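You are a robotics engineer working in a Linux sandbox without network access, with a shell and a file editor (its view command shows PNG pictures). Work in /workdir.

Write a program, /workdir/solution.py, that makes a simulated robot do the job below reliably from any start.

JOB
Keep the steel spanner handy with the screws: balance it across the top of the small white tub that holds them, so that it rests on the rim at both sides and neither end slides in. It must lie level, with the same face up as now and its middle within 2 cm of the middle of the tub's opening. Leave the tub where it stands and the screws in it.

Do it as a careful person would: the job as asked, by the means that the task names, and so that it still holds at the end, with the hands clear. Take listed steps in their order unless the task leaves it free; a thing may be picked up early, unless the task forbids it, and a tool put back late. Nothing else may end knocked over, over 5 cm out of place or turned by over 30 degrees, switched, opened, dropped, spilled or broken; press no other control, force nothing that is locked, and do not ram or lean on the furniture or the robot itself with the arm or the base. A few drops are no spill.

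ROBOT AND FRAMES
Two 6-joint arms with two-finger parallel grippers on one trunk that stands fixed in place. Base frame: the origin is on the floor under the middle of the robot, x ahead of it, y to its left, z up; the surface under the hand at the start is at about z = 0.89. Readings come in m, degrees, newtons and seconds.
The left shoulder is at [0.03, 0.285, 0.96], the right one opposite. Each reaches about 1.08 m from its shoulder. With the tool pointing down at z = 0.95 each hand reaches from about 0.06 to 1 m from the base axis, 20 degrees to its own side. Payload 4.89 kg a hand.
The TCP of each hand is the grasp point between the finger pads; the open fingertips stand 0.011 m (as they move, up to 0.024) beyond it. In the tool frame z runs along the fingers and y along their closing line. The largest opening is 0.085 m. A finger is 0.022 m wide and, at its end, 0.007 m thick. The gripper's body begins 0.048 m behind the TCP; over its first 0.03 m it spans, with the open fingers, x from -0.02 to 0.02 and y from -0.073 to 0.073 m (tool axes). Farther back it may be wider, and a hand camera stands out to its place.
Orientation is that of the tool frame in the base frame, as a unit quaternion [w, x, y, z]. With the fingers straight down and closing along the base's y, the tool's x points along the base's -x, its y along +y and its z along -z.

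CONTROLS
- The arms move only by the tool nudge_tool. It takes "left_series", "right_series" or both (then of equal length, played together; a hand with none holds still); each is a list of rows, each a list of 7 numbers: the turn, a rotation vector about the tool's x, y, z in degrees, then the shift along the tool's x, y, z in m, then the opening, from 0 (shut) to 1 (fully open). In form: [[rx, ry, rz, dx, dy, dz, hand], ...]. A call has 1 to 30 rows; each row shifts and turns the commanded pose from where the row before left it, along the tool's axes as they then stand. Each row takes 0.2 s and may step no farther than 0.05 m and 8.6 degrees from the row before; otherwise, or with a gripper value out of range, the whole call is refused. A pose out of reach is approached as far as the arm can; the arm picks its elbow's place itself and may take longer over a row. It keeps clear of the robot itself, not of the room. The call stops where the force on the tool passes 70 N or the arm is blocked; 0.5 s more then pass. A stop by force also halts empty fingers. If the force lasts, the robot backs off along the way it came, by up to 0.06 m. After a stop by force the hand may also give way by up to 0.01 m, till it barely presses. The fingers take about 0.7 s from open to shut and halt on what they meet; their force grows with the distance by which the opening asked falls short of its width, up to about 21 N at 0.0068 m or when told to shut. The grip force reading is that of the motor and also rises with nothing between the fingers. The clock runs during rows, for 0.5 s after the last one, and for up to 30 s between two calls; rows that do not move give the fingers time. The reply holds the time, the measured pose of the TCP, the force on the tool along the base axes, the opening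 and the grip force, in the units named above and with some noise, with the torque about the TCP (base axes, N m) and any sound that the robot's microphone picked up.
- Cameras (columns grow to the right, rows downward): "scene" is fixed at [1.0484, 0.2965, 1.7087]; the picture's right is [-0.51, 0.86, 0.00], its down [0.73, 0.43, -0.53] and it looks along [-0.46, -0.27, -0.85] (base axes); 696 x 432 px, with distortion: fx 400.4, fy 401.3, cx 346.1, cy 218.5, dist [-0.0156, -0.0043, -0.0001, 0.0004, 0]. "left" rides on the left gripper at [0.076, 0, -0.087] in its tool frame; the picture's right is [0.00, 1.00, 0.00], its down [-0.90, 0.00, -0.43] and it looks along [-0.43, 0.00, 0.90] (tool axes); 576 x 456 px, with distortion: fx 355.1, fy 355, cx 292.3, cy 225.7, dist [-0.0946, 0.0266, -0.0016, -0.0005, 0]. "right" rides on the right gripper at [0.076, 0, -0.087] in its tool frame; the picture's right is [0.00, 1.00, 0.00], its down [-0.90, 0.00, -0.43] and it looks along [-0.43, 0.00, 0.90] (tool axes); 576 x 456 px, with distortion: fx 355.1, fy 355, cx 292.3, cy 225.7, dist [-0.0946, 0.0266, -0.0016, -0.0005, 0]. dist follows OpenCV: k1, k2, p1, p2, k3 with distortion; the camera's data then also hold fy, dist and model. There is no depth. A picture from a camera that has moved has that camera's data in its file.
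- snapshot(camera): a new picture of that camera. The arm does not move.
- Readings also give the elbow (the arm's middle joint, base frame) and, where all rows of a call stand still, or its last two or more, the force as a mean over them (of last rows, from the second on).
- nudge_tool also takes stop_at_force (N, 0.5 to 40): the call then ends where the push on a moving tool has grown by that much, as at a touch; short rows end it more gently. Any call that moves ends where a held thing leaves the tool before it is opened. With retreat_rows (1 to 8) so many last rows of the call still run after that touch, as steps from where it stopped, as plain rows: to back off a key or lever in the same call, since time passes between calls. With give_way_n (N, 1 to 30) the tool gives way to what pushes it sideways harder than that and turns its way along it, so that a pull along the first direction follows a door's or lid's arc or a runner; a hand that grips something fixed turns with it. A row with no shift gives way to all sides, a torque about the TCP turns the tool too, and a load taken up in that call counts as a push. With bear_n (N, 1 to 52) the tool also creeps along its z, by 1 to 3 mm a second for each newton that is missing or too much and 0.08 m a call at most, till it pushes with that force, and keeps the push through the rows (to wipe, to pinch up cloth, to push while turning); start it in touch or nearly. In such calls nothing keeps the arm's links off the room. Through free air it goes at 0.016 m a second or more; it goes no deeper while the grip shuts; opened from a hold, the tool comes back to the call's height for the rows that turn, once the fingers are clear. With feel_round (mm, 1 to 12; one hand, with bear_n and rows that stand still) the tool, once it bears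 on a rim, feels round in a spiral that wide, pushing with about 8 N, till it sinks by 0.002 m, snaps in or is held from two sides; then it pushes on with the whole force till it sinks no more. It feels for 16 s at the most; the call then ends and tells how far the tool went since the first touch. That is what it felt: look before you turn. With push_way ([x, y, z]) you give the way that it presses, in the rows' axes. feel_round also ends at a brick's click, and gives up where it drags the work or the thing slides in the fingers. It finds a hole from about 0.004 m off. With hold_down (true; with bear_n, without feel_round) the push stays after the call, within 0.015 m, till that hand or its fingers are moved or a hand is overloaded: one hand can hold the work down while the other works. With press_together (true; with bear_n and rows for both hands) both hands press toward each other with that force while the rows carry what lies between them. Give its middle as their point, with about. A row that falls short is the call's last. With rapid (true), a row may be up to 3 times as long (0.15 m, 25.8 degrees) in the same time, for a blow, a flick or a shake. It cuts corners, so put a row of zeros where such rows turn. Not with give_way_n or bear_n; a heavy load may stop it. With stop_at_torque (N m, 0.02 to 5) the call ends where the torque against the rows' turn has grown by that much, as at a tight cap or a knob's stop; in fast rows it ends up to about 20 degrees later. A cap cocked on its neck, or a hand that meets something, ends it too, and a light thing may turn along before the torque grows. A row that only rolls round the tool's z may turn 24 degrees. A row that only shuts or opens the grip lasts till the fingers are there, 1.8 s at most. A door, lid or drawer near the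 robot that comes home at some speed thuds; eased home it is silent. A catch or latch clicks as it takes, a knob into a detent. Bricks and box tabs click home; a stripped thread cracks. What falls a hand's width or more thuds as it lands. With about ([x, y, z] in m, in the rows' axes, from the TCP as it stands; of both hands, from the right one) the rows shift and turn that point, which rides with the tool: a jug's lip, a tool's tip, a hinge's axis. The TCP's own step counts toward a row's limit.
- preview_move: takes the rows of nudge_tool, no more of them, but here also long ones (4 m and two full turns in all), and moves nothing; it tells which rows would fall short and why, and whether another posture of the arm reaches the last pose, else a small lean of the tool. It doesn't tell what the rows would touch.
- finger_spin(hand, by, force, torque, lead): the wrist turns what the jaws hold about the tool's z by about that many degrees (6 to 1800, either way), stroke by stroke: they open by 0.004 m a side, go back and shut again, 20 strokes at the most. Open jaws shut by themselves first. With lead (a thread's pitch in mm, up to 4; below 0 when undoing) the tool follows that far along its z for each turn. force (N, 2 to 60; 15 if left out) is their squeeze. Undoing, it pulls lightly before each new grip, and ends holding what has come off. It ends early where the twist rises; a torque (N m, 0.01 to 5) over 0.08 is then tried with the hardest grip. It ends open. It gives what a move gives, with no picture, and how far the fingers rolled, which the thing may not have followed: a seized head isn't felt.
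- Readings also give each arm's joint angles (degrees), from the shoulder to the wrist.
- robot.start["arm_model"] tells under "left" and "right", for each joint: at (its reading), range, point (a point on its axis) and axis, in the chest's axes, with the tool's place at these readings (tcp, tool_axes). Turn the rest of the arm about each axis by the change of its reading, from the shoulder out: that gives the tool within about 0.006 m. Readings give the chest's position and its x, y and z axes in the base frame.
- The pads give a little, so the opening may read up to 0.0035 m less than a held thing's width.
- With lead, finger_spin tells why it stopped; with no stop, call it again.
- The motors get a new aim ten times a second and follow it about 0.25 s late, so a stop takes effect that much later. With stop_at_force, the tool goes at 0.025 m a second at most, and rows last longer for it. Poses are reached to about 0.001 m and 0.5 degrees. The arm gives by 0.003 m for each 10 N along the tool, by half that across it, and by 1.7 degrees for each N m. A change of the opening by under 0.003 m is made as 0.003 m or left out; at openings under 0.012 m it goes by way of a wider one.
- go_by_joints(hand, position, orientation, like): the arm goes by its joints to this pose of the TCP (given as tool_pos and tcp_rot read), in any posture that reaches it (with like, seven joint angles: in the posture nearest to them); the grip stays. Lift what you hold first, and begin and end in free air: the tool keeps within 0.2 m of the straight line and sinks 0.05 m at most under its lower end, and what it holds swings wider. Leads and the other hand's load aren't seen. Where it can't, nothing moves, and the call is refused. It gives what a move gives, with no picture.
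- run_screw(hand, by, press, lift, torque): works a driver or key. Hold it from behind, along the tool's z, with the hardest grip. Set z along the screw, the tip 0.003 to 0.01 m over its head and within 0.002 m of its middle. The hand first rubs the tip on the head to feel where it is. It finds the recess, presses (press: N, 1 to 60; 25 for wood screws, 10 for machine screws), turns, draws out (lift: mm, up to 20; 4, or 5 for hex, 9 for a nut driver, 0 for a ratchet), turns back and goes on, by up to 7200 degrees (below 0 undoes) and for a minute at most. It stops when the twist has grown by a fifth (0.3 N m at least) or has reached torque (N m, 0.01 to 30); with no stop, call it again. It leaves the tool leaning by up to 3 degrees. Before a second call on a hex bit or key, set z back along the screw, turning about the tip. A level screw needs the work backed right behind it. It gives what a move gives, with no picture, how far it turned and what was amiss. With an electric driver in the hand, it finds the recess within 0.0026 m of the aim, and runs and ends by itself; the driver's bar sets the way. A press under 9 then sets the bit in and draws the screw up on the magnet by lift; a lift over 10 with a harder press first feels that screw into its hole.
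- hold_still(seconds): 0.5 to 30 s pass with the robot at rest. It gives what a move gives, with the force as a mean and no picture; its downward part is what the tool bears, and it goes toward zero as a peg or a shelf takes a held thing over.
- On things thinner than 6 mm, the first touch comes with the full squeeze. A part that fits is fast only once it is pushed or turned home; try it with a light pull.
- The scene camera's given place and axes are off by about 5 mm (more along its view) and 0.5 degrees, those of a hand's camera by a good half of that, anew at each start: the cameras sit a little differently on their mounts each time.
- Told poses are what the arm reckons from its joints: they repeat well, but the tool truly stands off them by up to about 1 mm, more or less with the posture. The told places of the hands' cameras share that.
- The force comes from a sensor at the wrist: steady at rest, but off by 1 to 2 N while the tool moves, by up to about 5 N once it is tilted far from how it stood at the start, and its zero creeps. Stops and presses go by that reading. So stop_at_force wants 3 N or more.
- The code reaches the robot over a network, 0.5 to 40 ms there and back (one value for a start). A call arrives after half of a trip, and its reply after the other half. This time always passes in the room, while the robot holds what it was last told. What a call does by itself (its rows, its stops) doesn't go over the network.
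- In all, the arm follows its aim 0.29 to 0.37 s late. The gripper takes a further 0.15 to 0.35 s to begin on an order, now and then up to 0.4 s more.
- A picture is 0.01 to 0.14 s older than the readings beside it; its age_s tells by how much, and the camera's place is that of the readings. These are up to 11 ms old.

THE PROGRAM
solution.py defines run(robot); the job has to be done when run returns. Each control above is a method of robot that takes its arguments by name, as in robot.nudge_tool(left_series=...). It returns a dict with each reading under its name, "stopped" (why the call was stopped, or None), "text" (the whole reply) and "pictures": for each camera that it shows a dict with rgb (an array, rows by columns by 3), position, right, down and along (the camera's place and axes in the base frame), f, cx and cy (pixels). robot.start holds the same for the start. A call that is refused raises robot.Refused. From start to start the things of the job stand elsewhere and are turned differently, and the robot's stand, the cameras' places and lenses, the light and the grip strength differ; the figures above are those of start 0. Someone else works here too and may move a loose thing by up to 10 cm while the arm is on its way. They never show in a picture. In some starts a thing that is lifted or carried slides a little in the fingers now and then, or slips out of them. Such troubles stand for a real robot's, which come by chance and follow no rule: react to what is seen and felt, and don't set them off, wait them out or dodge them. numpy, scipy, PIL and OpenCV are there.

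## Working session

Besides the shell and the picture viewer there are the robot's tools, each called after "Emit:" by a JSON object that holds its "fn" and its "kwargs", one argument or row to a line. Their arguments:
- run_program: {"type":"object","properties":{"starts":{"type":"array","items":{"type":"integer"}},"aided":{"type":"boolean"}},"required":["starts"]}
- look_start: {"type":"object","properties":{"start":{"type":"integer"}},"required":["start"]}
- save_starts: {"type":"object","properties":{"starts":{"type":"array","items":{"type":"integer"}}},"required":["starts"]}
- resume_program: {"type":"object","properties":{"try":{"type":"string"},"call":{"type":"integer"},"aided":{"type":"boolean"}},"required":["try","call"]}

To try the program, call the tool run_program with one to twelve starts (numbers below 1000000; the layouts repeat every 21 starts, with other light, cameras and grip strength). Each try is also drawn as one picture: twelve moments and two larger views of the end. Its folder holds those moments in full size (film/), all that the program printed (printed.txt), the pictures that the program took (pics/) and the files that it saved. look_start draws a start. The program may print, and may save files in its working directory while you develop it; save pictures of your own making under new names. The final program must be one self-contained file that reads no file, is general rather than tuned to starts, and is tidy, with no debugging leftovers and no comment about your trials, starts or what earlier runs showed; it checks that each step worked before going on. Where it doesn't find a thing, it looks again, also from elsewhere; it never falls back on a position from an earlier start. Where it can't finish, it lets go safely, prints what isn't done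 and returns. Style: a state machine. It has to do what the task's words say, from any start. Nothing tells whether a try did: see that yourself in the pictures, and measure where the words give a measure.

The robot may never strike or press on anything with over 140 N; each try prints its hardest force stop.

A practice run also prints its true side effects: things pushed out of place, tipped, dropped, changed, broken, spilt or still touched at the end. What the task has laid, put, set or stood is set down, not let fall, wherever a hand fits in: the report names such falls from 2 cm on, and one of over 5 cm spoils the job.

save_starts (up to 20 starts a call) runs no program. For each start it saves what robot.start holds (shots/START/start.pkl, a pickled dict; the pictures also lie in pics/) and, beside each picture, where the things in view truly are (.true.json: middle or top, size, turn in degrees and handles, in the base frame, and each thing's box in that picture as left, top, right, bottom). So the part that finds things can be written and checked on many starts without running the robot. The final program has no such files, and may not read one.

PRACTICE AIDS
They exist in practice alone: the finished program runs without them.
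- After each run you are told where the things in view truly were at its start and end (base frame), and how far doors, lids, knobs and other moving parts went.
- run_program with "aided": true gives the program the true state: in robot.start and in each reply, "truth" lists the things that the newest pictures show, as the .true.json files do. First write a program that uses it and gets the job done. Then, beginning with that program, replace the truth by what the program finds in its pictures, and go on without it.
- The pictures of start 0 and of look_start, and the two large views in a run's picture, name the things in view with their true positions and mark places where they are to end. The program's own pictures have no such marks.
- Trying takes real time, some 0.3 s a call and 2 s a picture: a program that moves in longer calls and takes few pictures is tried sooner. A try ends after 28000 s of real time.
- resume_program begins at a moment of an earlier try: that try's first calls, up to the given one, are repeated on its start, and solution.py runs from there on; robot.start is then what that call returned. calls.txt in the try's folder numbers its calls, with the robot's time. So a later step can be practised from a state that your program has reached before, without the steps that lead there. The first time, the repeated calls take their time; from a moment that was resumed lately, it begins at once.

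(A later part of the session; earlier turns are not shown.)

Emit:
{"fn": "run_program", "kwargs": {
  "starts": [42,43,44,45,46,47,48,49,50,51,52,53],
  "aided": true
}}

```text
start 42: the program ran to its end; ended at 45 s after 29 calls; force stops 0; side effects: none; picture: runs/007_start42/film.png
truly, at the start (base frame, m): spanner middle [0.622, -0.147, 0.894], turned 90.0 degrees; screw tub middle [0.888, 0.108, 0.912], turned 49.0 degrees
truly, at the end (base frame, m): spanner middle [0.887, 0.106, 0.937], turned 139.0 degrees; screw tub middle [0.888, 0.108, 0.912], turned 49.0 degrees
truly, parts that move: first pine bench laptop power button slides from 0 (shut) to 2 (open) mm: -0 at the start, -0 to -0 on the way, -0 at the end; first pine bench laptop lid turns from 0 (shut) to 130 (open) degrees: 108 at the start, 108 to 108 on the way, 108 at the end
.7, 0.1, 1.0] w 0.0312 0.0 elb 61.7 j7 -56.3 
    #14 l 3 t 21.7 [0.621, -0.1468, 0.9153] F [-0.8, -0.1, 1.0] w 0.0137 30.2 elb 61.7 j7 -56.3 
    #15 l 2 t 22.7 [0.6211, -0.1468, 0.9153] F [-1.0, 0.5, 1.2] w 0.0137 29.8 elb 61.7 j7 -56.3 
    #16 snap left [([0.62, -0.147, 0.894], 90.0, 1), ([0.888, 0.108, 0.912], 49.0, 0)]
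     find_spanner_at [0.6188 -0.1485 0.8841] y88.9 p1.8 r-0.0 s=0.80 face 1
== lift left   hold [0.0005 -0.0023 0.0313] y0.1 p2.2 r-0.0 
    #17 l 6 t 24.9 [0.621, -0.1468, 0.9821] F [-0.2, 0.3, 0.0] w 0.0137 30.0 elb 55.6 j7 -56.3 
== carry left   hold [0.0005 -0.0023 0.0313] y0.1 p2.2 r-0.0 
    #18 l 19 t 29.3 [0.8908, 0.1108, 0.9794] F [-0.7, 0.7, 0.6] w 0.0137 29.5 elb 16.2 j7 -29.9 
== align left   hold [0.0005 -0.0023 0.0313] y0.1 p2.2 r-0.0 
    #19 l 2 t 30.2 [0.8913, 0.1108, 0.9788] F [-0.9, -0.2, 0.1] w 0.0137 29.2 elb 16.1 j7 -29.9 
    #20 snap left [([0.89, 0.11, 0.957], 140.0, 1), ([0.888, 0.108, 0.912], 49.0, 0)]
     find_spanner_at [0.8905 0.1089 0.9494] y139.3 p-0.1 r0.1 s=0.82 face 1
     find_tub [0.8874 0.1054 0.9270] y49.3 p0.0 r-0.0 s=0.82 face 1
== lower left   hold [0.0006 -0.0019 0.0294] y-0.6 p2.5 r-0.0 lay [0.8881 0.1073 0.9585] y138.7 p2.5 r0.0
    #21 l 5 t 32.3 [0.8877, 0.1073, 0.9646] F [-0.4, -0.1, -0.6] w 0.0137 29.7 elb 21.6 j7 -29.7 
    #22 l 15 t 34.9 [0.8882, 0.1071, 0.9592] F [-0.9, 0.5, 0.9] w 0.0137 30.7 elb 22.6 j7 -29.7 stopped in row 10 (left hand): the force on the tool changed by as much as was asked; the commanded pose now l
== release left   hold [0.0006 -0.0019 0.0294] y-0.6 p2.5 r-0.0 
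    #23 l 3 t 36.6 [0.8882, 0.1071, 0.9591] F [-0.6, 0.1, 0.8] w 0.0317 0.0 elb 22.6 j7 -29.7 
    #24 l 1 t 37.5 [0.8874, 0.1074, 0.9716] F [0.0, 0.3, -0.9] w 0.0317 0.1 elb 20.6 j7 -29.7 
== inspect left    
    #25 l 1 t 38.2 [0.8875, 0.1072, 0.9847] F [-0.1, 0.1, -0.7] w 0.0317 0.1 elb 16.8 j7 -29.7 
    #26 l 2 t 39.8 [0.871, 0.1157, 1.0375] F [-0.6, 1.1, -0.1] w 0.0852 0.2 elb 21.3 j7 -29.8 
    #27 l 2 t 40.8 [0.871, 0.1157, 1.0374] F [-0.6, 1.0, -0.1] w 0.0852 0.0 elb 21.3 j7 -29.8 
    #28 snap left [([0.887, 0.106, 0.937], 139.0, 1), ([0.888, 0.108, 0.912], 49.0, 0)]
     find_tub [0.8874 0.1050 0.9277] y49.3 p0.0 r-0.0 s=0.86 face 1
     find_spanner [0.8871 0.1039 0.9293] y138.6 p-0.1 r0.1 s=0.77 face 1
== judge left    
== leave left    
    #29 l 16 t 45.2 [0.42, 0.4197, 1.1511] F [0.0, 0.4, 0.0] w 0.0852 0.1 elb 106.1 j7 -21.8 
Done: the spanner lies across the tub, 1 mm from its middle.

start 43: the program ran to its end; ended at 74 s after 42 calls; force stops 0; side effects: none; picture: runs/007_start43/film.png
truly, at the start (base frame, m): spanner middle [0.768, 0.012, 0.894], turned 90.0 degrees; screw tub middle [0.898, 0.172, 0.912], turned -167.0 degrees; thumbscrew middle [0.852, 0.188, 0.902], turned -167.0 degrees; thumbscrew middle [0.878, 0.195, 0.902], turned -168.0 degrees; thumbscrew middle [0.907, 0.201, 0.902], turned -170.0 degrees
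truly, at the end (base frame, m): spanner middle [0.897, 0.171, 0.937], turned 103.0 degrees; screw tub middle [0.898, 0.172, 0.912], turned -167.0 degrees
truly, parts that move: first pine bench laptop power button slides from 0 (shut) to 2 (open) mm: -0 at the start, -0 to -0 on the way, -0 at the end; first pine bench laptop lid turns from 0 (shut) to 130 (open) degrees: 108 at the start, 108 to 108 on the way, 108 at the end
w 0.0313 0.0 elb 55.3 j7 -75.6 
    #27 l 3 t 52.8 [0.7902, 0.0737, 0.9145] F [-0.4, -0.1, 0.8] w 0.0136 27.0 elb 55.3 j7 -75.6 
    #28 l 2 t 53.9 [0.7902, 0.0737, 0.9145] F [-0.3, 0.0, 0.8] w 0.0136 27.3 elb 55.3 j7 -75.6 
    #29 snap left [([0.79, 0.076, 0.894], 90.0, 1), ([0.898, 0.172, 0.912], -167.0, 0)]
     find_spanner_at [0.7881 0.0733 0.8887] y88.5 p2.1 r-0.1 s=0.82 face 1
== lift left   hold [-0.0004 -0.0022 0.0258] y0.0 p-2.0 r0.1 
    #30 l 5 t 55.9 [0.7901, 0.0738, 0.9718] F [0.0, 0.2, -1.1] w 0.0136 26.4 elb 49.7 j7 -75.6 
== carry left   hold [-0.0004 -0.0022 0.0258] y0.0 p-2.0 r0.1 
    #31 l 7 t 58.0 [0.8948, 0.1647, 0.968] F [-0.7, -0.3, -0.8] w 0.0136 27.2 elb 17.8 j7 -69.0 
== align left   hold [-0.0004 -0.0022 0.0258] y0.0 p-2.0 r0.1 
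    #32 l 2 t 59.0 [0.8946, 0.1645, 0.9682] F [-0.2, -0.2, -0.6] w 0.0136 27.4 elb 17.8 j7 -69.0 
    #33 snap left [([0.893, 0.167, 0.947], 103.0, 1), ([0.898, 0.172, 0.912], -167.0, 0)]
     find_spanner_at [0.8925 0.1650 0.9447] y102.8 p-0.8 r-0.0 s=0.81 face 1
     find_tub [0.8957 0.1687 0.9322] y12.3 p-0.0 r-0.0 s=0.69 face 1
== lower left   hold [0.0001 -0.0019 0.0235] y-0.5 p-1.3 r0.0 lay [0.8978 0.1685 0.9577] y101.8 p-1.3 r-0.0
    #34 l 4 t 61.0 [0.8977, 0.1685, 0.9648] F [-0.1, -0.3, -0.1] w 0.0136 26.7 elb 19.3 j7 -69.9 
    #35 l 15 t 63.8 [0.8979, 0.1683, 0.958] F [-0.4, -0.4, 1.2] w 0.0136 27.1 elb 21.0 j7 -69.9 stopped in row 12 (left hand): the force on the tool changed by as much as was asked; the commanded pose now l
== release left   hold [0.0001 -0.0019 0.0235] y-0.5 p-1.3 r0.0 
    #36 l 3 t 65.5 [0.8978, 0.1683, 0.958] F [0.0, -0.1, 0.8] w 0.0316 0.1 elb 21.0 j7 -69.9 
    #37 l 1 t 66.3 [0.8968, 0.1689, 0.97] F [-0.2, -0.1, 0.0] w 0.0316 0.0 elb 19.0 j7 -70.0 
== inspect left    
    #38 l 1 t 67.2 [0.8966, 0.1689, 0.9849] F [-0.1, -0.3, 0.2] w 0.0316 0.0 elb 21.3 j7 -70.1 
    #39 l 2 t 68.9 [0.8893, 0.182, 1.0431] F [0.0, -0.3, -0.1] w 0.0852 0.0 elb 14.0 j7 -71.2 
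    #40 l 2 t 70.0 [0.8894, 0.182, 1.0431] F [0.1, -0.2, -0.2] w 0.0852 0.0 elb 14.0 j7 -71.2 
    #41 snap left [([0.897, 0.171, 0.937], 103.0, 1), ([0.898, 0.172, 0.912], -167.0, 0)]
     find_tub [0.8961 0.1683 0.9324] y12.2 p-0.0 r0.0 s=0.85 face 1
     find_spanner [0.8961 0.1675 0.9348] y101.9 p0.0 r-0.0 s=0.78 face 1
== judge left    
== leave left    
    #42 l 16 t 74.4 [0.4184, 0.4177, 1.1498] F [0.1, -0.3, 0.2] w 0.0852 0.2 elb 106.5 j7 -21.1 
Done: the spanner lies across the tub, 1 mm from its middle.

start 44: the program ran to its end; ended at 60 s after 41 calls; force stops 0; side effects: none; picture: runs/007_start44/film.png
truly, at the start (base frame, m): spanner middle [0.669, -0.012, 0.894], turned 90.0 degrees; screw tub middle [0.806, 0.056, 0.912], turned 177.0 degrees; thumbscrew middle [0.766, 0.083, 0.902], turned 177.0 degrees; thumbscrew middle [0.792, 0.084, 0.902], turned 177.0 degrees; thumbscrew middle [0.822, 0.082, 0.902], turned 175.0 degrees; thumbscrew middle [0.847, 0.08, 0.902], turned 175.0 degrees; thumbscrew middle [0.848, 0.053, 0.902], turned -180.0 degrees
truly, at the end (base frame, m): spanner middle [0.805, 0.056, 0.937], turned 87.0 degrees; screw tub middle [0.806, 0.056, 0.912], turned 177.0 degrees
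 0.1 elb 55.1 j7 -59.4 
    #26 l 3 t 38.2 [0.6686, -0.1117, 0.9143] F [0.0, -0.5, 0.5] w 0.0137 37.8 elb 55.3 j7 -58.7 
    #27 l 2 t 39.2 [0.6686, -0.1117, 0.9143] F [0.4, -0.5, -0.5] w 0.0137 37.7 elb 55.3 j7 -58.8 
    #28 snap left [([0.668, -0.11, 0.894], 90.0, 1), ([0.806, 0.056, 0.912], 177.0, 0)]
     find_spanner_at [0.6660 -0.1118 0.8899] y89.4 p-0.1 r-0.0 s=0.87 face 1
== lift left   hold [-0.0002 -0.0027 0.0244] y0.2 p-0.1 r-0.1 
    #29 l 5 t 41.3 [0.6683, -0.1112, 0.9726] F [1.0, -0.6, -1.3] w 0.0137 37.8 elb 49.7 j7 -58.8 
== carry left   hold [-0.0002 -0.0027 0.0244] y0.2 p-0.1 r-0.1 
    #30 l 11 t 44.2 [0.807, 0.0546, 0.9723] F [0.8, -0.4, -1.2] w 0.0137 37.9 elb 41.7 j7 -75.0 
== align left   hold [-0.0002 -0.0027 0.0244] y0.2 p-0.1 r-0.1 
    #31 l 2 t 45.3 [0.8073, 0.0539, 0.9727] F [1.1, 0.0, -0.8] w 0.0137 38.5 elb 41.4 j7 -75.0 
    #32 snap left [([0.806, 0.055, 0.952], 89.0, 1), ([0.806, 0.056, 0.912], 177.0, 0)]
     find_spanner_at [0.8052 0.0537 0.9489] y88.7 p0.5 r-0.1 s=0.76 face 1
     find_tub [0.8031 0.0542 0.9306] y177.2 p-0.0 r-0.2 s=0.70 face 1
== lower left   hold [-0.0003 -0.0021 0.0238] y-0.6 p-0.6 r-0.2 lay [0.8052 0.0542 0.9565] y86.6 p-0.6 r0.2
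    #33 l 3 t 47.0 [0.8049, 0.0546, 0.9641] F [0.3, -0.3, -0.6] w 0.0137 37.0 elb 43.1 j7 -76.4 
    #34 l 15 t 49.5 [0.8055, 0.0548, 0.9577] F [0.7, -0.4, 0.1] w 0.0137 37.9 elb 43.8 j7 -76.4 stopped in row 9 (left hand): the force on the tool changed by as much as was asked; the commanded pose now li
== release left   hold [-0.0003 -0.0021 0.0238] y-0.6 p-0.6 r-0.2 
    #35 l 3 t 51.1 [0.8055, 0.0549, 0.9577] F [0.7, -0.4, 0.0] w 0.0315 0.1 elb 43.8 j7 -76.4 
    #36 l 1 t 52.0 [0.8052, 0.0548, 0.97] F [0.5, -0.3, -0.8] w 0.0315 0.0 elb 42.3 j7 -76.4 
== inspect left    
    #37 l 1 t 52.9 [0.8052, 0.0547, 0.9854] F [0.5, -0.5, -0.9] w 0.0315 0.0 elb 40.2 j7 -76.4 
    #38 l 2 t 54.6 [0.8037, 0.0675, 1.0425] F [0.9, -0.8, -0.6] w 0.0851 0.2 elb 33.4 j7 -77.6 
    #39 l 2 t 55.6 [0.8037, 0.0675, 1.0426] F [1.0, -0.5, -0.5] w 0.0851 0.1 elb 33.4 j7 -77.6 
    #40 snap left [([0.805, 0.056, 0.937], 87.0, 1), ([0.806, 0.056, 0.912], 177.0, 0)]
     find_tub [0.8029 0.0548 0.9309] y177.2 p0.0 r-0.2 s=0.86 face 1
     find_spanner [0.8029 0.0553 0.9329] y86.7 p-0.2 r-0.0 s=0.75 face 1
== judge left    
== leave left    
    #41 l 16 t 60.2 [0.4192, 0.4196, 1.1496] F [0.9, -0.9, -0.5] w 0.0851 0.0 elb 106.4 j7 -21.8 
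Done: the spanner lies across the tub, 1 mm from its middle.

start 45: the program ran to its end; ended at 68 s after 41 calls; force stops 0; side effects: none; picture: runs/007_start45/film.png
truly, at the start (base frame, m): spanner middle [0.651, -0.034, 0.894], turned 90.0 degrees; screw tub middle [0.86, 0.148, 0.912], turned 116.0 degrees; thumbscrew middle [0.878, 0.173, 0.902], turned 115.0 degrees; thumbscrew middle [0.89, 0.146, 0.902], turned 114.0 degrees; thumbscrew middle [0.878, 0.11, 0.902], turned 119.0 degrees; thumbscrew middle [0.901, 0.123, 0.902], turned 114.0 degrees; laptop middle [0.87, 0.45, 0.899], turned -93.0 degrees; first pine bench laptop power button middle [0.956, 0.27, 0.909], slid to -0.0 (shut 0.0, open 0.002)
truly, at the end (base frame, m): spanner middle [0.862, 0.147, 0.937], turned -154.0 degrees; screw tub middle [0.86, 0.148, 0.912], turned 116.0 degrees
truly, parts that move: first pine bench laptop power button slides from 0 (shut) to 2 (open) mm: -0 at the start, -0 to -0 on the way, -0 at the end; first pine bench laptop lid turns from 0 (shut) to 130 (open) degrees: 108 at the start, 108 to 108 on the way, 108 at the end
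 0.5] w 0.0316 0.1 elb 83.9 j7 -66.0 
    #26 l 3 t 37.7 [0.613, 0.0086, 0.9146] F [-0.1, -0.3, 0.2] w 0.0135 24.2 elb 83.9 j7 -65.9 
    #27 l 2 t 38.8 [0.613, 0.0086, 0.9147] F [-0.2, -0.1, 0.5] w 0.0135 23.5 elb 83.9 j7 -65.9 
    #28 snap left [([0.612, 0.007, 0.894], 90.0, 1), ([0.86, 0.148, 0.912], 116.0, 0)]
     find_spanner_at [0.6107 0.0090 0.8959] y89.0 p0.2 r0.0 s=0.86 face 1
== lift left   hold [0.0005 -0.0023 0.0188] y-0.3 p0.1 r-0.0 
    #29 l 5 t 40.9 [0.6131, 0.0088, 0.9717] F [-0.1, 0.2, -1.2] w 0.0135 24.2 elb 79.5 j7 -65.9 
== carry left   hold [0.0005 -0.0023 0.0188] y-0.3 p0.1 r-0.0 
    #30 l 15 t 44.6 [0.8563, 0.1481, 0.9703] F [-0.6, -0.5, -0.5] w 0.0135 24.1 elb 38.1 j7 34.7 
== align left   hold [0.0005 -0.0023 0.0188] y-0.3 p0.1 r-0.0 
    #31 l 2 t 45.7 [0.8563, 0.1482, 0.9703] F [-1.1, -0.6, -0.6] w 0.0135 23.7 elb 38.1 j7 34.7 
    #32 snap left [([0.857, 0.148, 0.949], -154.0, 0), ([0.86, 0.148, 0.912], 116.0, 0)]
     find_spanner_at [0.8576 0.1462 0.9511] y-154.8 p0.4 r0.2 s=0.79 face 1
     find_tub [0.8613 0.1460 0.9364] y115.8 p-0.0 r0.1 s=0.68 face 1
== lower left   hold [-0.0004 -0.0023 0.0192] y-0.2 p-0.4 r-0.0 lay [0.8601 0.1480 0.9576] y-154.4 p-0.4 r-0.0
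    #33 l 3 t 47.4 [0.8605, 0.1482, 0.9639] F [0.3, -0.1, -0.6] w 0.0135 23.9 elb 36.3 j7 35.1 
    #34 l 15 t 49.9 [0.8604, 0.148, 0.9582] F [-0.3, -0.2, 0.9] w 0.0135 23.9 elb 37.2 j7 35.1 stopped in row 10 (left hand): the force on the tool changed by as much as was asked; the commanded pose now l
== release left   hold [-0.0004 -0.0023 0.0192] y-0.2 p-0.4 r-0.0 
    #35 l 3 t 51.8 [0.8604, 0.1481, 0.9581] F [0.0, 0.0, 0.1] w 0.0321 0.0 elb 37.2 j7 35.1 
    #36 l 1 t 52.7 [0.8606, 0.148, 0.9698] F [-0.4, 0.4, -0.1] w 0.0321 0.1 elb 35.6 j7 35.1 
== inspect left    
    #37 l 1 t 53.6 [0.8606, 0.1478, 0.9848] F [-0.2, 0.2, 0.2] w 0.0321 0.1 elb 33.2 j7 35.1 
    #38 l 2 t 55.4 [0.8509, 0.1407, 1.0474] F [-0.3, 0.0, 0.1] w 0.0853 0.0 elb 23.9 j7 35.7 
    #39 l 2 t 56.5 [0.8509, 0.1407, 1.0474] F [0.1, 0.1, -0.3] w 0.0853 0.1 elb 23.9 j7 35.7 
    #40 snap left [([0.862, 0.147, 0.937], -154.0, 1), ([0.86, 0.148, 0.912], 116.0, 0)]
     find_tub [0.8618 0.1460 0.9372] y115.8 p0.0 r0.0 s=0.82 face 1
     find_spanner [0.8623 0.1458 0.9391] y-154.3 p0.2 r-0.0 s=0.69 face 1
== judge left    
== leave left    
    #41 l 15 t 67.7 [0.4201, 0.4202, 1.1488] F [-0.7, -0.7, 0.2] w 0.0853 0.0 elb 106.3 j7 -21.9 
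Done: the spanner lies across the tub, 0 mm from its middle.

start 46: the program ran to its end; ended at 135 s after 90 calls; force stops 0; side effects: none; picture: runs/007_start46/film.png
truly, at the start (base frame, m): spanner middle [0.754, -0.131, 0.894], turned 90.0 degrees; screw tub middle [0.849, 0.18, 0.912], turned 45.0 degrees; laptop middle [0.82, 0.5, 0.899], turned -93.0 degrees; first pine bench laptop power button middle [0.906, 0.32, 0.909], slid to -0.0 (shut 0.0, open 0.002); thumbscrew middle [0.818, 0.151, 0.902], turned 48.0 degrees; thumbscrew middle [0.857, 0.151, 0.902], turned 42.0 degrees; thumbscrew middle [0.839, 0.134, 0.902], turned 43.0 degrees; thumbscrew middle [0.879, 0.171, 0.902], turned 44.0 degrees; thumbscrew middle [0.896, 0.191, 0.902], turned 45.0 degrees; first pine bench laptop lid middle [0.988, 0.491, 1.032], turned to 108.0 degrees (shut 0.0, open 130.0)
truly, at the end (base frame, m): spanner middle [0.849, 0.179, 0.937], turned 135.0 degrees; screw tub middle [0.849, 0.18, 0.912], turned 45.0 degrees
truly, parts that move: first pine bench laptop power button slides from 0 (shut) to 2 (open) mm: -0 at the start, -0 to -0 on the way, -0 at the end; first pine bench laptop lid turns from 0 (shut) to 130 (open) degrees: 108 at the start, 108 to 108 on the way, 108 at the end
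] w 0.0315 0.0 elb 41.0 j7 -62.2 
    #75 l 3 t 112.7 [0.7423, -0.085, 0.9151] F [0.1, 0.8, 0.0] w 0.0135 32.9 elb 41.4 j7 -62.1 
    #76 l 2 t 113.7 [0.7422, -0.085, 0.9151] F [0.0, 0.9, 0.3] w 0.0135 32.7 elb 41.4 j7 -62.1 
    #77 snap left [([0.742, -0.086, 0.894], 91.0, 1), ([0.849, 0.18, 0.912], 45.0, 0)]
     find_spanner_at [0.7379 -0.0859 0.8869] y90.6 p4.4 r-0.0 s=0.76 face 1
== lift left   hold [-0.0009 -0.0043 0.0282] y-0.2 p-4.6 r0.0 
    #78 l 6 t 115.8 [0.7426, -0.0854, 0.9845] F [0.4, -0.3, -0.6] w 0.0135 32.9 elb 31.8 j7 -62.2 
== carry left   hold [-0.0009 -0.0043 0.0282] y-0.2 p-4.6 r0.0 
    #79 l 14 t 119.2 [0.8486, 0.1737, 0.9778] F [-0.7, 0.4, -1.2] w 0.0132 33.2 elb 35.1 j7 -36.8 
== align left   hold [-0.0009 -0.0043 0.0282] y-0.2 p-4.6 r0.0 
    #80 l 2 t 120.2 [0.8486, 0.1734, 0.9775] F [-0.7, 0.5, -1.3] w 0.0132 33.0 elb 35.1 j7 -36.8 
    #81 snap left [([0.846, 0.175, 0.953], 135.0, 3), ([0.849, 0.18, 0.912], 45.0, 0)]
     find_spanner_at [0.8426 0.1723 0.9512] y134.5 p-2.8 r0.0 s=0.82 face 1
     find_tub [0.8447 0.1759 0.9328] y45.2 p0.0 r0.0 s=0.67 face 1
== lower left   hold [0.0013 -0.0051 0.0265] y-0.2 p-1.6 r-0.0 lay [0.8497 0.1780 0.9612] y135.0 p-1.6 r0.0
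    #82 l 4 t 122.0 [0.8506, 0.178, 0.9676] F [-0.4, 0.6, -0.5] w 0.0132 33.2 elb 40.9 j7 -37.0 
    #83 l 15 t 124.6 [0.851, 0.1781, 0.9619] F [0.3, 0.5, 1.0] w 0.0132 32.0 elb 41.7 j7 -37.0 stopped in row 10 (left hand): the force on the tool changed by as much as was asked; the commanded pose now l
== release left   hold [0.0013 -0.0051 0.0265] y-0.2 p-1.6 r-0.0 
    #84 l 3 t 126.2 [0.8511, 0.1781, 0.9619] F [0.5, 0.0, 1.0] w 0.0315 0.1 elb 41.7 j7 -37.0 
    #85 l 1 t 127.0 [0.8499, 0.1785, 0.9735] F [0.2, 0.7, -0.9] w 0.0315 0.1 elb 40.6 j7 -37.1 
== inspect left    
    #86 l 1 t 127.8 [0.8501, 0.1785, 0.985] F [0.0, -0.3, 0.2] w 0.0315 0.1 elb 38.8 j7 -37.1 
    #87 l 2 t 129.4 [0.8366, 0.185, 1.0444] F [0.4, 0.3, -0.3] w 0.0852 0.1 elb 38.2 j7 -37.8 
    #88 l 2 t 130.4 [0.8366, 0.185, 1.0444] F [0.5, 0.2, -0.1] w 0.0852 0.0 elb 38.2 j7 -37.8 
    #89 snap left [([0.849, 0.179, 0.937], 135.0, 1), ([0.849, 0.18, 0.912], 45.0, 0)]
     find_tub [0.8445 0.1751 0.9334] y45.3 p0.0 r0.0 s=0.85 face 1
     find_spanner [0.8454 0.1754 0.9355] y135.2 p-0.3 r0.1 s=0.79 face 1
== judge left    
== leave left    
    #90 l 15 t 134.5 [0.4193, 0.4214, 1.1477] F [0.7, 0.0, 0.0] w 0.0852 0.1 elb 106.7 j7 -22.5 
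Done: the spanner lies across the tub, 1 mm from its middle.

start 47: the program ran to its end; ended at 59 s after 41 calls; force stops 0; side effects: none; picture: runs/007_start47/film.png
truly, at the start (base frame, m): spanner middle [0.582, -0.096, 0.894], turned 90.0 degrees; screw tub middle [0.865, 0.008, 0.912], turned 2.0 degrees; thumbscrew middle [0.826, -0.019, 0.902], turned 0.0 degrees; thumbscrew middle [0.823, 0.008, 0.902], turned 4.0 degrees; thumbscrew middle [0.851, -0.019, 0.902], turned -1.0 degrees
truly, at the end (base frame, m): spanner middle [0.864, 0.007, 0.937], turned 92.0 degrees; screw tub middle [0.865, 0.008, 0.912], turned 1.0 degrees
, 0.2, 0.7] w 0.0311 0.2 elb 68.7 j7 -54.4 
    #26 l 3 t 35.5 [0.5797, -0.1515, 0.9152] F [0.3, 0.0, 0.2] w 0.0136 23.9 elb 68.8 j7 -54.4 
    #27 l 2 t 36.5 [0.5796, -0.1515, 0.9153] F [0.0, 0.3, 0.4] w 0.0136 23.8 elb 68.8 j7 -54.4 
    #28 snap left [([0.578, -0.154, 0.894], 90.0, 1), ([0.865, 0.008, 0.912], 2.0, 0)]
     find_spanner_at [0.5785 -0.1530 0.8903] y89.2 p1.6 r-0.0 s=0.80 face 1
== lift left   hold [0.0004 -0.0011 0.0251] y-0.2 p2.8 r0.1 
    #29 l 5 t 38.5 [0.5796, -0.1508, 0.9725] F [0.5, 0.0, -0.4] w 0.0136 23.7 elb 64.1 j7 -54.4 
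== carry left   hold [0.0004 -0.0011 0.0251] y-0.2 p2.8 r0.1 
    #30 l 17 t 42.5 [0.8558, 0.0201, 0.9706] F [-0.5, -0.2, -0.5] w 0.0136 24.4 elb 22.1 j7 -71.8 
== align left   hold [0.0004 -0.0011 0.0251] y-0.2 p2.8 r0.1 
    #31 l 2 t 43.5 [0.8557, 0.0202, 0.9703] F [-0.1, -0.2, -0.6] w 0.0136 23.6 elb 22.2 j7 -71.7 
    #32 snap left [([0.855, 0.017, 0.949], 92.0, 3), ([0.865, 0.008, 0.912], 2.0, 0)]
     find_spanner_at [0.8556 0.0192 0.9461] y91.4 p-0.4 r-3.0 s=0.82 face 1
     find_tub [0.8636 0.0102 0.9336] y1.8 p0.0 r0.1 s=0.68 face 1
== lower left   hold [0.0003 -0.0013 0.0242] y-0.5 p3.7 r0.1 lay [0.8624 0.0113 0.9598] y90.9 p3.6 r5.9
    #33 l 5 t 45.5 [0.863, 0.0099, 0.9663] F [-0.6, -0.1, -0.8] w 0.0136 23.8 elb 25.1 j7 -71.2 
    #34 l 15 t 48.0 [0.8626, 0.0105, 0.9589] F [-0.1, -0.5, -0.4] w 0.0136 24.1 elb 26.6 j7 -71.2 stopped in row 10 (left hand): the force on the tool changed by as much as was asked; the commanded pose now l
== release left   hold [0.0003 -0.0013 0.0242] y-0.5 p3.7 r0.1 
    #35 l 3 t 49.6 [0.8626, 0.0105, 0.959] F [-0.1, -0.1, -0.3] w 0.0318 0.0 elb 26.6 j7 -71.2 
    #36 l 1 t 50.4 [0.8628, 0.0107, 0.9708] F [-0.5, -0.4, -0.4] w 0.0318 0.1 elb 24.4 j7 -71.2 
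== inspect left    
    #37 l 1 t 51.2 [0.8629, 0.0105, 0.9848] F [-0.3, 0.0, -0.5] w 0.0318 0.1 elb 21.3 j7 -71.2 
    #38 l 2 t 52.8 [0.8502, 0.0282, 1.0426] F [-0.4, -0.2, -0.3] w 0.0851 0.0 elb 23.3 j7 -71.9 
    #39 l 2 t 53.8 [0.8502, 0.0282, 1.0426] F [-0.3, -0.3, -0.3] w 0.0851 0.1 elb 23.3 j7 -71.9 
    #40 snap left [([0.864, 0.007, 0.937], 92.0, 1), ([0.865, 0.008, 0.912], 1.0, 0)]
     find_tub [0.8637 0.0099 0.9335] y1.7 p0.0 r0.1 s=0.85 face 1
     find_spanner [0.8640 0.0101 0.9361] y91.3 p-0.2 r0.0 s=0.76 face 1
== judge left    
== leave left    
    #41 l 17 t 58.5 [0.4184, 0.4185, 1.149] F [0.4, -0.3, 0.3] w 0.0847 0.1 elb 106.4 j7 -21.5 
Done: the spanner lies across the tub, 0 mm from its middle.

start 48: the program ran to its end; ended at 45 s after 29 calls; force stops 0; side effects: none; picture: runs/007_start48/film.png
truly, at the start (base frame, m): spanner middle [0.695, -0.077, 0.894], turned 90.0 degrees; screw tub middle [0.882, 0.02, 0.912], turned 170.0 degrees; first pine bench laptop power button middle [0.906, 0.32, 0.909], slid to -0.0 (shut 0.0, open 0.002); thumbscrew middle [0.846, 0.052, 0.902], turned 170.0 degrees; laptop middle [0.82, 0.5, 0.899], turned -93.0 degrees; thumbscrew middle [0.872, 0.05, 0.902], turned 169.0 degrees
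truly, at the end (base frame, m): spanner middle [0.88, 0.02, 0.937], turned 80.0 degrees; screw tub middle [0.882, 0.02, 0.912], turned 170.0 degrees
truly, parts that move: first pine bench laptop power button slides from 0 (shut) to 2 (open) mm: -0 at the start, -0 to -0 on the way, -0 at the end
 0.0316 0.0 elb 59.6 j7 -63.5 
    #14 l 3 t 22.8 [0.6961, -0.0718, 0.9152] F [-0.1, -0.2, 0.5] w 0.0137 44.5 elb 59.6 j7 -64.0 
    #15 l 2 t 23.9 [0.696, -0.0718, 0.9152] F [-0.5, 0.2, 0.5] w 0.0137 43.9 elb 59.6 j7 -64.0 
    #16 snap left [([0.695, -0.077, 0.894], 90.0, 1), ([0.882, 0.02, 0.912], 170.0, 0)]
     find_spanner_at [0.6966 -0.0742 0.8930] y89.2 p1.7 r-0.1 s=0.82 face 1
== lift left   hold [-0.0008 0.0006 0.0223] y-0.2 p2.3 r-0.0 
    #17 l 5 t 25.9 [0.6958, -0.0721, 0.974] F [-0.3, -0.6, -0.7] w 0.0137 44.1 elb 54.2 j7 -64.0 
== carry left   hold [-0.0008 0.0006 0.0223] y-0.2 p2.3 r-0.0 
    #18 l 10 t 28.5 [0.8725, 0.0215, 0.9716] F [-0.6, -0.4, -0.8] w 0.0137 43.1 elb 20.0 j7 -83.1 
== align left   hold [-0.0008 0.0006 0.0223] y-0.2 p2.3 r-0.0 
    #19 l 2 t 29.6 [0.8723, 0.0211, 0.9714] F [-0.4, -0.6, -1.1] w 0.0137 44.0 elb 19.9 j7 -83.1 
    #20 snap left [([0.873, 0.017, 0.95], 81.0, 6), ([0.882, 0.02, 0.912], 170.0, 0)]
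     find_spanner_at [0.8745 0.0195 0.9511] y80.4 p-1.5 r-6.1 s=0.82 face 1
     find_tub [0.8819 0.0227 0.9363] y170.0 p0.0 r-0.1 s=0.69 face 1
== lower left   hold [-0.0004 0.0003 0.0204] y-0.5 p3.8 r0.0 lay [0.8799 0.0249 0.9585] y79.1 p3.7 r6.0
    #21 l 4 t 31.5 [0.8798, 0.0249, 0.9655] F [-0.2, -0.4, -1.0] w 0.0137 44.1 elb 18.0 j7 -84.2 
    #22 l 15 t 34.2 [0.8796, 0.0252, 0.9588] F [-0.2, -0.8, 0.6] w 0.0137 44.1 elb 19.5 j7 -84.2 stopped in row 11 (left hand): the force on the tool changed by as much as was asked; the commanded pose now l
== release left   hold [-0.0004 0.0003 0.0204] y-0.5 p3.8 r0.0 
    #23 l 3 t 35.8 [0.8796, 0.0252, 0.9589] F [-0.4, -0.6, 0.2] w 0.032 0.0 elb 19.5 j7 -84.2 
    #24 l 1 t 36.7 [0.8799, 0.0249, 0.9701] F [-0.3, -0.5, -0.6] w 0.032 0.1 elb 16.6 j7 -84.2 
== inspect left    
    #25 l 1 t 37.6 [0.8789, 0.0259, 0.9857] F [-0.7, -0.2, -0.9] w 0.032 0.1 elb 21.6 j7 -84.3 
    #26 l 2 t 39.3 [0.8669, 0.0428, 1.0456] F [-0.2, -0.5, -0.9] w 0.0852 0.0 elb 23.8 j7 -85.0 
    #27 l 2 t 40.4 [0.8669, 0.0429, 1.0455] F [-0.1, -0.4, -1.0] w 0.0852 0.1 elb 23.8 j7 -85.0 
    #28 snap left [([0.88, 0.02, 0.937], 80.0, 1), ([0.882, 0.02, 0.912], 170.0, 0)]
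     find_tub [0.8821 0.0228 0.9361] y169.9 p-0.0 r-0.1 s=0.87 face 1
     find_spanner [0.8823 0.0229 0.9376] y79.9 p-0.4 r-0.0 s=0.78 face 1
== judge left    
== leave left    
    #29 l 17 t 45.0 [0.4208, 0.4214, 1.1484] F [0.3, -0.2, 0.1] w 0.0852 0.0 elb 106.3 j7 -22.2 
Done: the spanner lies across the tub, 0 mm from its middle.

start 49: the program ran to its end; ended at 77 s after 52 calls; force stops 0; side effects: none; picture: runs/007_start49/film.png
truly, at the start (base frame, m): spanner middle [0.706, -0.243, 0.894], turned 90.0 degrees; screw tub middle [0.794, 0.082, 0.912], turned 100.0 degrees; thumbscrew middle [0.812, 0.127, 0.902], turned 100.0 degrees; thumbscrew middle [0.818, 0.101, 0.902], turned 99.0 degrees; laptop middle [0.87, 0.4, 0.899], turned -93.0 degrees; thumbscrew middle [0.823, 0.072, 0.902], turned 98.0 degrees; thumbscrew middle [0.8, 0.04, 0.902], turned 103.0 degrees; thumbscrew middle [0.826, 0.047, 0.902], turned 98.0 degrees; first pine bench laptop power button middle [0.956, 0.22, 0.909], slid to -0.0 (shut 0.0, open 0.002); first pine bench laptop lid middle [1.038, 0.391, 1.032], turned to 108.0 degrees (shut 0.0, open 130.0); laptop memory module middle [0.67, 0.65, 0.892], turned 20.0 degrees
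truly, at the end (base frame, m): spanner middle [0.794, 0.081, 0.937], turned -169.0 degrees; screw tub middle [0.794, 0.082, 0.912], turned 100.0 degrees; laptop memory module middle [0.67, 0.65, 0.892], turned 20.0 degrees
truly, parts that move: first pine bench laptop power button slides from 0 (shut) to 2 (open) mm: -0 at the start, -0 to -0 on the way, -0 at the end; first pine bench laptop lid turns from 0 (shut) to 130 (open) degrees: 108 at the start, 108 to 108 on the way, 108 at the end
5, 0.4, 0.4] w 0.0315 0.1 elb 82.3 j7 92.7 
    #37 r 3 t 53.9 [0.7189, -0.209, 0.915] F [0.5, -0.1, 0.6] w 0.0137 22.5 elb 82.3 j7 92.6 
    #38 r 2 t 55.0 [0.7188, -0.209, 0.915] F [0.5, 0.1, 0.5] w 0.0137 22.9 elb 82.3 j7 92.6 
    #39 snap right [([0.718, -0.213, 0.894], 96.0, 1), ([0.794, 0.082, 0.912], 100.0, 0)]
     find_spanner_at [0.7212 -0.2103 0.8972] y95.5 p0.6 r-0.1 s=0.86 face 1
== lift right   hold [-0.0001 0.0023 0.0179] y0.0 p3.7 r0.1 
    #40 r 5 t 57.0 [0.7189, -0.2089, 0.9676] F [0.7, 0.2, -0.9] w 0.0137 22.9 elb 78.3 j7 92.6 
== carry right   hold [-0.0001 0.0023 0.0179] y0.0 p3.7 r0.1 
    #41 r 15 t 60.7 [0.7918, 0.0818, 0.9651] F [-0.1, -0.2, -1.2] w 0.0137 23.1 elb 23.3 j7 16.8 
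== align right   hold [-0.0001 0.0023 0.0179] y0.0 p3.7 r0.1 
    #42 r 2 t 61.8 [0.7918, 0.0815, 0.9652] F [0.4, -0.3, -1.0] w 0.0137 22.7 elb 23.4 j7 16.8 
    #43 snap right [([0.796, 0.082, 0.944], -170.0, 0), ([0.794, 0.082, 0.912], 100.0, 0)]
     find_spanner_at [0.7934 0.0836 0.9472] y-170.8 p0.0 r0.2 s=0.83 face 1
     find_tub [0.7913 0.0827 0.9378] y99.7 p-0.0 r0.1 s=0.68 face 1
== lower right   hold [-0.0007 0.0020 0.0181] y-0.0 p3.7 r0.1 lay [0.7897 0.0805 0.9578] y-170.3 p3.7 r-0.1
    #44 r 3 t 63.5 [0.7901, 0.081, 0.9638] F [0.1, -0.2, -0.5] w 0.0137 22.5 elb 25.0 j7 16.4 
    #45 r 15 t 65.8 [0.7894, 0.0805, 0.9587] F [0.4, 0.4, 0.6] w 0.0137 23.5 elb 26.4 j7 16.3 stopped in row 9 (right hand): the force on the tool changed by as much as was asked; the commanded pose now l
== release right   hold [-0.0007 0.0020 0.0181] y-0.0 p3.7 r0.1 
    #46 r 3 t 67.5 [0.7894, 0.0805, 0.9588] F [0.2, 0.4, 0.1] w 0.0312 0.1 elb 26.4 j7 16.3 
    #47 r 1 t 68.4 [0.7895, 0.0803, 0.9705] F [0.4, 0.1, -0.1] w 0.0312 0.1 elb 24.1 j7 16.3 
== inspect right    
    #48 r 1 t 69.3 [0.7897, 0.0802, 0.9846] F [0.2, -0.1, -0.1] w 0.0312 0.0 elb 20.9 j7 16.3 
    #49 r 2 t 71.0 [0.773, 0.0764, 1.0487] F [0.1, -0.1, -0.3] w 0.0851 0.0 elb 17.0 j7 16.1 
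    #50 r 2 t 72.1 [0.773, 0.0764, 1.0486] F [0.1, 0.3, -0.2] w 0.0851 0.1 elb 17.0 j7 16.1 
    #51 snap right [([0.794, 0.081, 0.937], -169.0, 1), ([0.794, 0.082, 0.912], 100.0, 0)]
     find_tub [0.7914 0.0827 0.9381] y99.7 p0.0 r0.0 s=0.84 face 1
     find_spanner [0.7910 0.0825 0.9405] y-170.3 p-0.3 r0.0 s=0.76 face 1
== judge right    
== leave right    
    #52 r 18 t 77.0 [0.4192, -0.4195, 1.1488] F [-0.1, 0.3, -0.3] w 0.0851 0.1 elb 106.6 j7 -21.9 
Done: the spanner lies across the tub, 0 mm from its middle.

start 50: the program ran to its end; ended at 74 s after 51 calls; force stops 0; side effects: none; picture: runs/007_start50/film.png
truly, at the start (base frame, m): spanner middle [0.616, -0.092, 0.894], turned 90.0 degrees; screw tub middle [0.665, 0.179, 0.912], turned 46.0 degrees; thumbscrew middle [0.635, 0.15, 0.902], turned 49.0 degrees; thumbscrew middle [0.656, 0.132, 0.902], turned 44.0 degrees; thumbscrew middle [0.674, 0.15, 0.902], turned 43.0 degrees; thumbscrew middle [0.695, 0.171, 0.902], turned 45.0 degrees; thumbscrew middle [0.712, 0.191, 0.902], turned 46.0 degrees
truly, at the end (base frame, m): spanner middle [0.664, 0.178, 0.937], turned 136.0 degrees; screw tub middle [0.665, 0.179, 0.912], turned 46.0 degrees; thumbscrew middle [0.635, 0.15, 0.902], turned 49.0 degrees; thumbscrew middle [0.674, 0.15, 0.902], turned 43.0 degrees; thumbscrew middle [0.712, 0.191, 0.902], turned 46.0 degrees; thumbscrew middle [0.695, 0.171, 0.902], turned 45.0 degrees; thumbscrew middle [0.656, 0.132, 0.902], turned 44.0 degrees
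truly, parts that move: first pine bench laptop power button slides from 0 (shut) to 2 (open) mm: -0 at the start, -0 to -0 on the way, -0 at the end
-0.3, 0.1] w 0.0312 0.1 elb 80.9 j7 -49.8 
    #36 l 3 t 53.8 [0.631, 0.0095, 0.9143] F [0.4, -0.5, -0.3] w 0.0135 32.6 elb 80.8 j7 -49.8 
    #37 l 2 t 54.9 [0.631, 0.0095, 0.9143] F [0.4, -0.6, -0.3] w 0.0135 32.9 elb 80.8 j7 -49.8 
    #38 snap left [([0.631, 0.005, 0.894], 106.0, 1), ([0.665, 0.179, 0.912], 46.0, 0)]
     find_spanner_at [0.6311 0.0097 0.8924] y105.2 p0.3 r-0.0 s=0.86 face 1
== lift left   hold [0.0002 0.0001 0.0219] y0.1 p-0.3 r-0.1 
    #39 l 5 t 56.9 [0.6307, 0.0096, 0.9712] F [0.0, -0.5, -1.5] w 0.0135 32.5 elb 76.4 j7 -49.8 
== carry left   hold [0.0002 0.0001 0.0219] y0.1 p-0.3 r-0.1 
    #40 l 9 t 59.4 [0.6628, 0.1825, 0.9696] F [0.3, -0.6, -0.4] w 0.0135 32.2 elb 87.2 j7 -34.5 
== align left   hold [0.0002 0.0001 0.0219] y0.1 p-0.3 r-0.1 
    #41 l 2 t 60.5 [0.6629, 0.1823, 0.9695] F [0.1, 0.1, -0.7] w 0.0135 32.7 elb 87.2 j7 -34.5 
    #42 snap left [([0.666, 0.179, 0.949], 136.0, 0), ([0.665, 0.179, 0.912], 46.0, 0)]
     find_spanner_at [0.6629 0.1824 0.9484] y135.5 p-0.4 r-0.1 s=0.84 face 1
     find_tub [0.6618 0.1818 0.9337] y45.8 p0.0 r0.3 s=0.67 face 1
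== lower left   hold [-0.0001 0.0000 0.0211] y0.1 p-0.0 r-0.1 lay [0.6617 0.1818 0.9567] y136.0 p-0.0 r0.1
    #43 l 3 t 62.2 [0.6615, 0.1815, 0.9632] F [-0.1, -0.3, -0.3] w 0.0135 33.3 elb 88.3 j7 -34.6 
    #44 l 15 t 64.6 [0.6615, 0.182, 0.9582] F [0.2, -0.3, 0.0] w 0.0135 32.7 elb 88.8 j7 -34.6 stopped in row 9 (left hand): the force on the tool changed by as much as was asked; the commanded pose now li
== release left   hold [-0.0001 0.0000 0.0211] y0.1 p-0.0 r-0.1 
    #45 l 3 t 66.3 [0.6615, 0.182, 0.9582] F [0.0, -0.2, 0.1] w 0.0312 0.0 elb 88.8 j7 -34.6 
    #46 l 1 t 67.2 [0.6614, 0.1819, 0.9707] F [0.5, -0.6, -0.3] w 0.0312 0.0 elb 87.8 j7 -34.6 
== inspect left    
    #47 l 1 t 68.1 [0.6614, 0.182, 0.9855] F [0.0, -0.4, -0.6] w 0.0312 0.1 elb 86.4 j7 -34.6 
    #48 l 2 t 69.8 [0.6529, 0.1903, 1.0462] F [0.7, -0.4, -0.5] w 0.0848 0.1 elb 82.3 j7 -35.0 
    #49 l 2 t 70.9 [0.653, 0.1903, 1.0462] F [0.1, -0.1, -0.2] w 0.0848 0.2 elb 82.3 j7 -35.0 
    #50 snap left [([0.664, 0.178, 0.937], 136.0, 1), ([0.665, 0.179, 0.912], 46.0, 0)]
     find_tub [0.6613 0.1820 0.9335] y45.8 p0.0 r0.1 s=0.86 face 1
     find_spanner [0.6611 0.1822 0.9355] y135.8 p-0.3 r0.1 s=0.79 face 1
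== judge left    
== leave left    
    #51 l 10 t 74.3 [0.4185, 0.4192, 1.1498] F [0.5, -0.7, 0.0] w 0.0848 0.1 elb 106.3 j7 -21.6 
Done: the spanner lies across the tub, 0 mm from its middle.

start 51: the program ran to its end; ended at 138 s after 104 calls; force stops 0; side effects: none; picture: runs/007_start51/film.png
truly, at the start (base frame, m): spanner middle [0.773, -0.136, 0.894], turned 90.0 degrees; screw tub middle [0.842, 0.134, 0.912], turned 100.0 degrees; thumbscrew middle [0.86, 0.179, 0.902], turned 100.0 degrees; thumbscrew middle [0.866, 0.153, 0.902], turned 100.0 degrees; thumbscrew middle [0.849, 0.092, 0.902], turned 103.0 degrees; thumbscrew middle [0.871, 0.124, 0.902], turned 98.0 degrees; laptop middle [0.82, 0.45, 0.899], turned -93.0 degrees; thumbscrew middle [0.874, 0.099, 0.902], turned 98.0 degrees; first pine bench laptop power button middle [0.906, 0.27, 0.909], slid to -0.0 (shut 0.0, open 0.002)
truly, at the end (base frame, m): spanner middle [0.843, 0.133, 0.937], turned -169.0 degrees; screw tub middle [0.842, 0.134, 0.912], turned 100.0 degrees
truly, parts that move: first pine bench laptop power button slides from 0 (shut) to 2 (open) mm: -0 at the start, -0 to -0 on the way, -0 at the end; first pine bench laptop lid turns from 0 (shut) to 130 (open) degrees: 108 at the start, 108 to 108 on the way, 108 at the end
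 elb 39.0 j7 30.7 
    #89 l 3 t 116.9 [0.8022, -0.0051, 0.9143] F [-0.2, 0.1, 0.3] w 0.0137 44.9 elb 39.0 j7 30.7 
    #90 l 2 t 117.9 [0.8023, -0.0051, 0.9143] F [-0.5, 0.6, 0.5] w 0.0137 45.0 elb 39.1 j7 30.7 
    #91 snap left [([0.802, -0.006, 0.894], -169.0, 1), ([0.842, 0.134, 0.912], 100.0, 0)]
     find_spanner_at [0.8021 -0.0055 0.8875] y-169.9 p0.5 r0.0 s=0.86 face 1
== lift left   hold [0.0002 -0.0003 0.0268] y-0.2 p-0.5 r0.1 
    #92 l 5 t 119.9 [0.8025, -0.0053, 0.9717] F [-0.2, 0.5, -1.1] w 0.0137 44.7 elb 31.2 j7 30.7 
== carry left   hold [0.0002 -0.0003 0.0268] y-0.2 p-0.5 r0.1 
    #93 l 8 t 122.1 [0.8435, 0.1333, 0.9705] F [0.2, -0.5, -0.7] w 0.0137 44.8 elb 39.9 j7 20.2 
== align left   hold [0.0002 -0.0003 0.0268] y-0.2 p-0.5 r0.1 
    #94 l 2 t 123.1 [0.8436, 0.1332, 0.9703] F [0.2, -0.7, -0.4] w 0.0137 44.7 elb 39.9 j7 20.2 
    #95 snap left [([0.843, 0.132, 0.95], -170.0, 1), ([0.842, 0.134, 0.912], 100.0, 0)]
     find_spanner_at [0.8434 0.1329 0.9438] y-170.5 p0.2 r-0.3 s=0.80 face 1
     find_tub [0.8435 0.1337 0.9282] y100.0 p0.0 r0.1 s=0.68 face 1
== lower left   hold [0.0000 -0.0003 0.0265] y-0.1 p-0.6 r0.1 lay [0.8438 0.1342 0.9567] y-170.1 p-0.6 r-0.1
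    #96 l 3 t 124.8 [0.8445, 0.1339, 0.9634] F [-0.2, 0.2, -0.4] w 0.0137 44.3 elb 40.2 j7 20.6 
    #97 l 15 t 127.4 [0.8445, 0.1342, 0.9577] F [0.3, 0.3, 1.0] w 0.0137 44.6 elb 41.1 j7 20.6 stopped in row 10 (left hand): the force on the tool changed by as much as was asked; the commanded pose now l
== release left   hold [0.0000 -0.0003 0.0265] y-0.1 p-0.6 r0.1 
    #98 l 3 t 129.0 [0.8445, 0.1342, 0.9576] F [0.1, 0.8, 0.5] w 0.0317 0.1 elb 41.1 j7 20.6 
    #99 l 1 t 129.9 [0.8447, 0.1341, 0.9697] F [0.1, 0.4, -0.3] w 0.0317 0.1 elb 39.5 j7 20.6 
== inspect left    
    #100 l 1 t 130.7 [0.8442, 0.1343, 0.9845] F [-0.1, -0.1, -0.4] w 0.0317 0.0 elb 37.4 j7 20.6 
    #101 l 2 t 132.4 [0.8323, 0.1322, 1.0406] F [0.3, 0.3, -0.1] w 0.0847 0.0 elb 33.6 j7 20.9 
    #102 l 2 t 133.4 [0.8323, 0.1321, 1.0405] F [0.3, 0.3, -0.1] w 0.0847 0.1 elb 33.6 j7 20.9 
    #103 snap left [([0.843, 0.133, 0.937], -169.0, 1), ([0.842, 0.134, 0.912], 100.0, 0)]
     find_tub [0.8438 0.1333 0.9286] y100.0 p0.0 r0.1 s=0.82 face 1
     find_spanner [0.8441 0.1332 0.9309] y-169.9 p-0.0 r0.0 s=0.75 face 1
== judge left    
== leave left    
    #104 l 15 t 137.6 [0.4202, 0.4207, 1.1494] F [0.5, -0.2, 0.3] w 0.0847 0.0 elb 106.5 j7 -22.3 
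Done: the spanner lies across the tub, 0 mm from its middle.

start 52: the program ran to its end; ended at 45 s after 29 calls; force stops 0; side effects: none; picture: runs/007_start52/film.png
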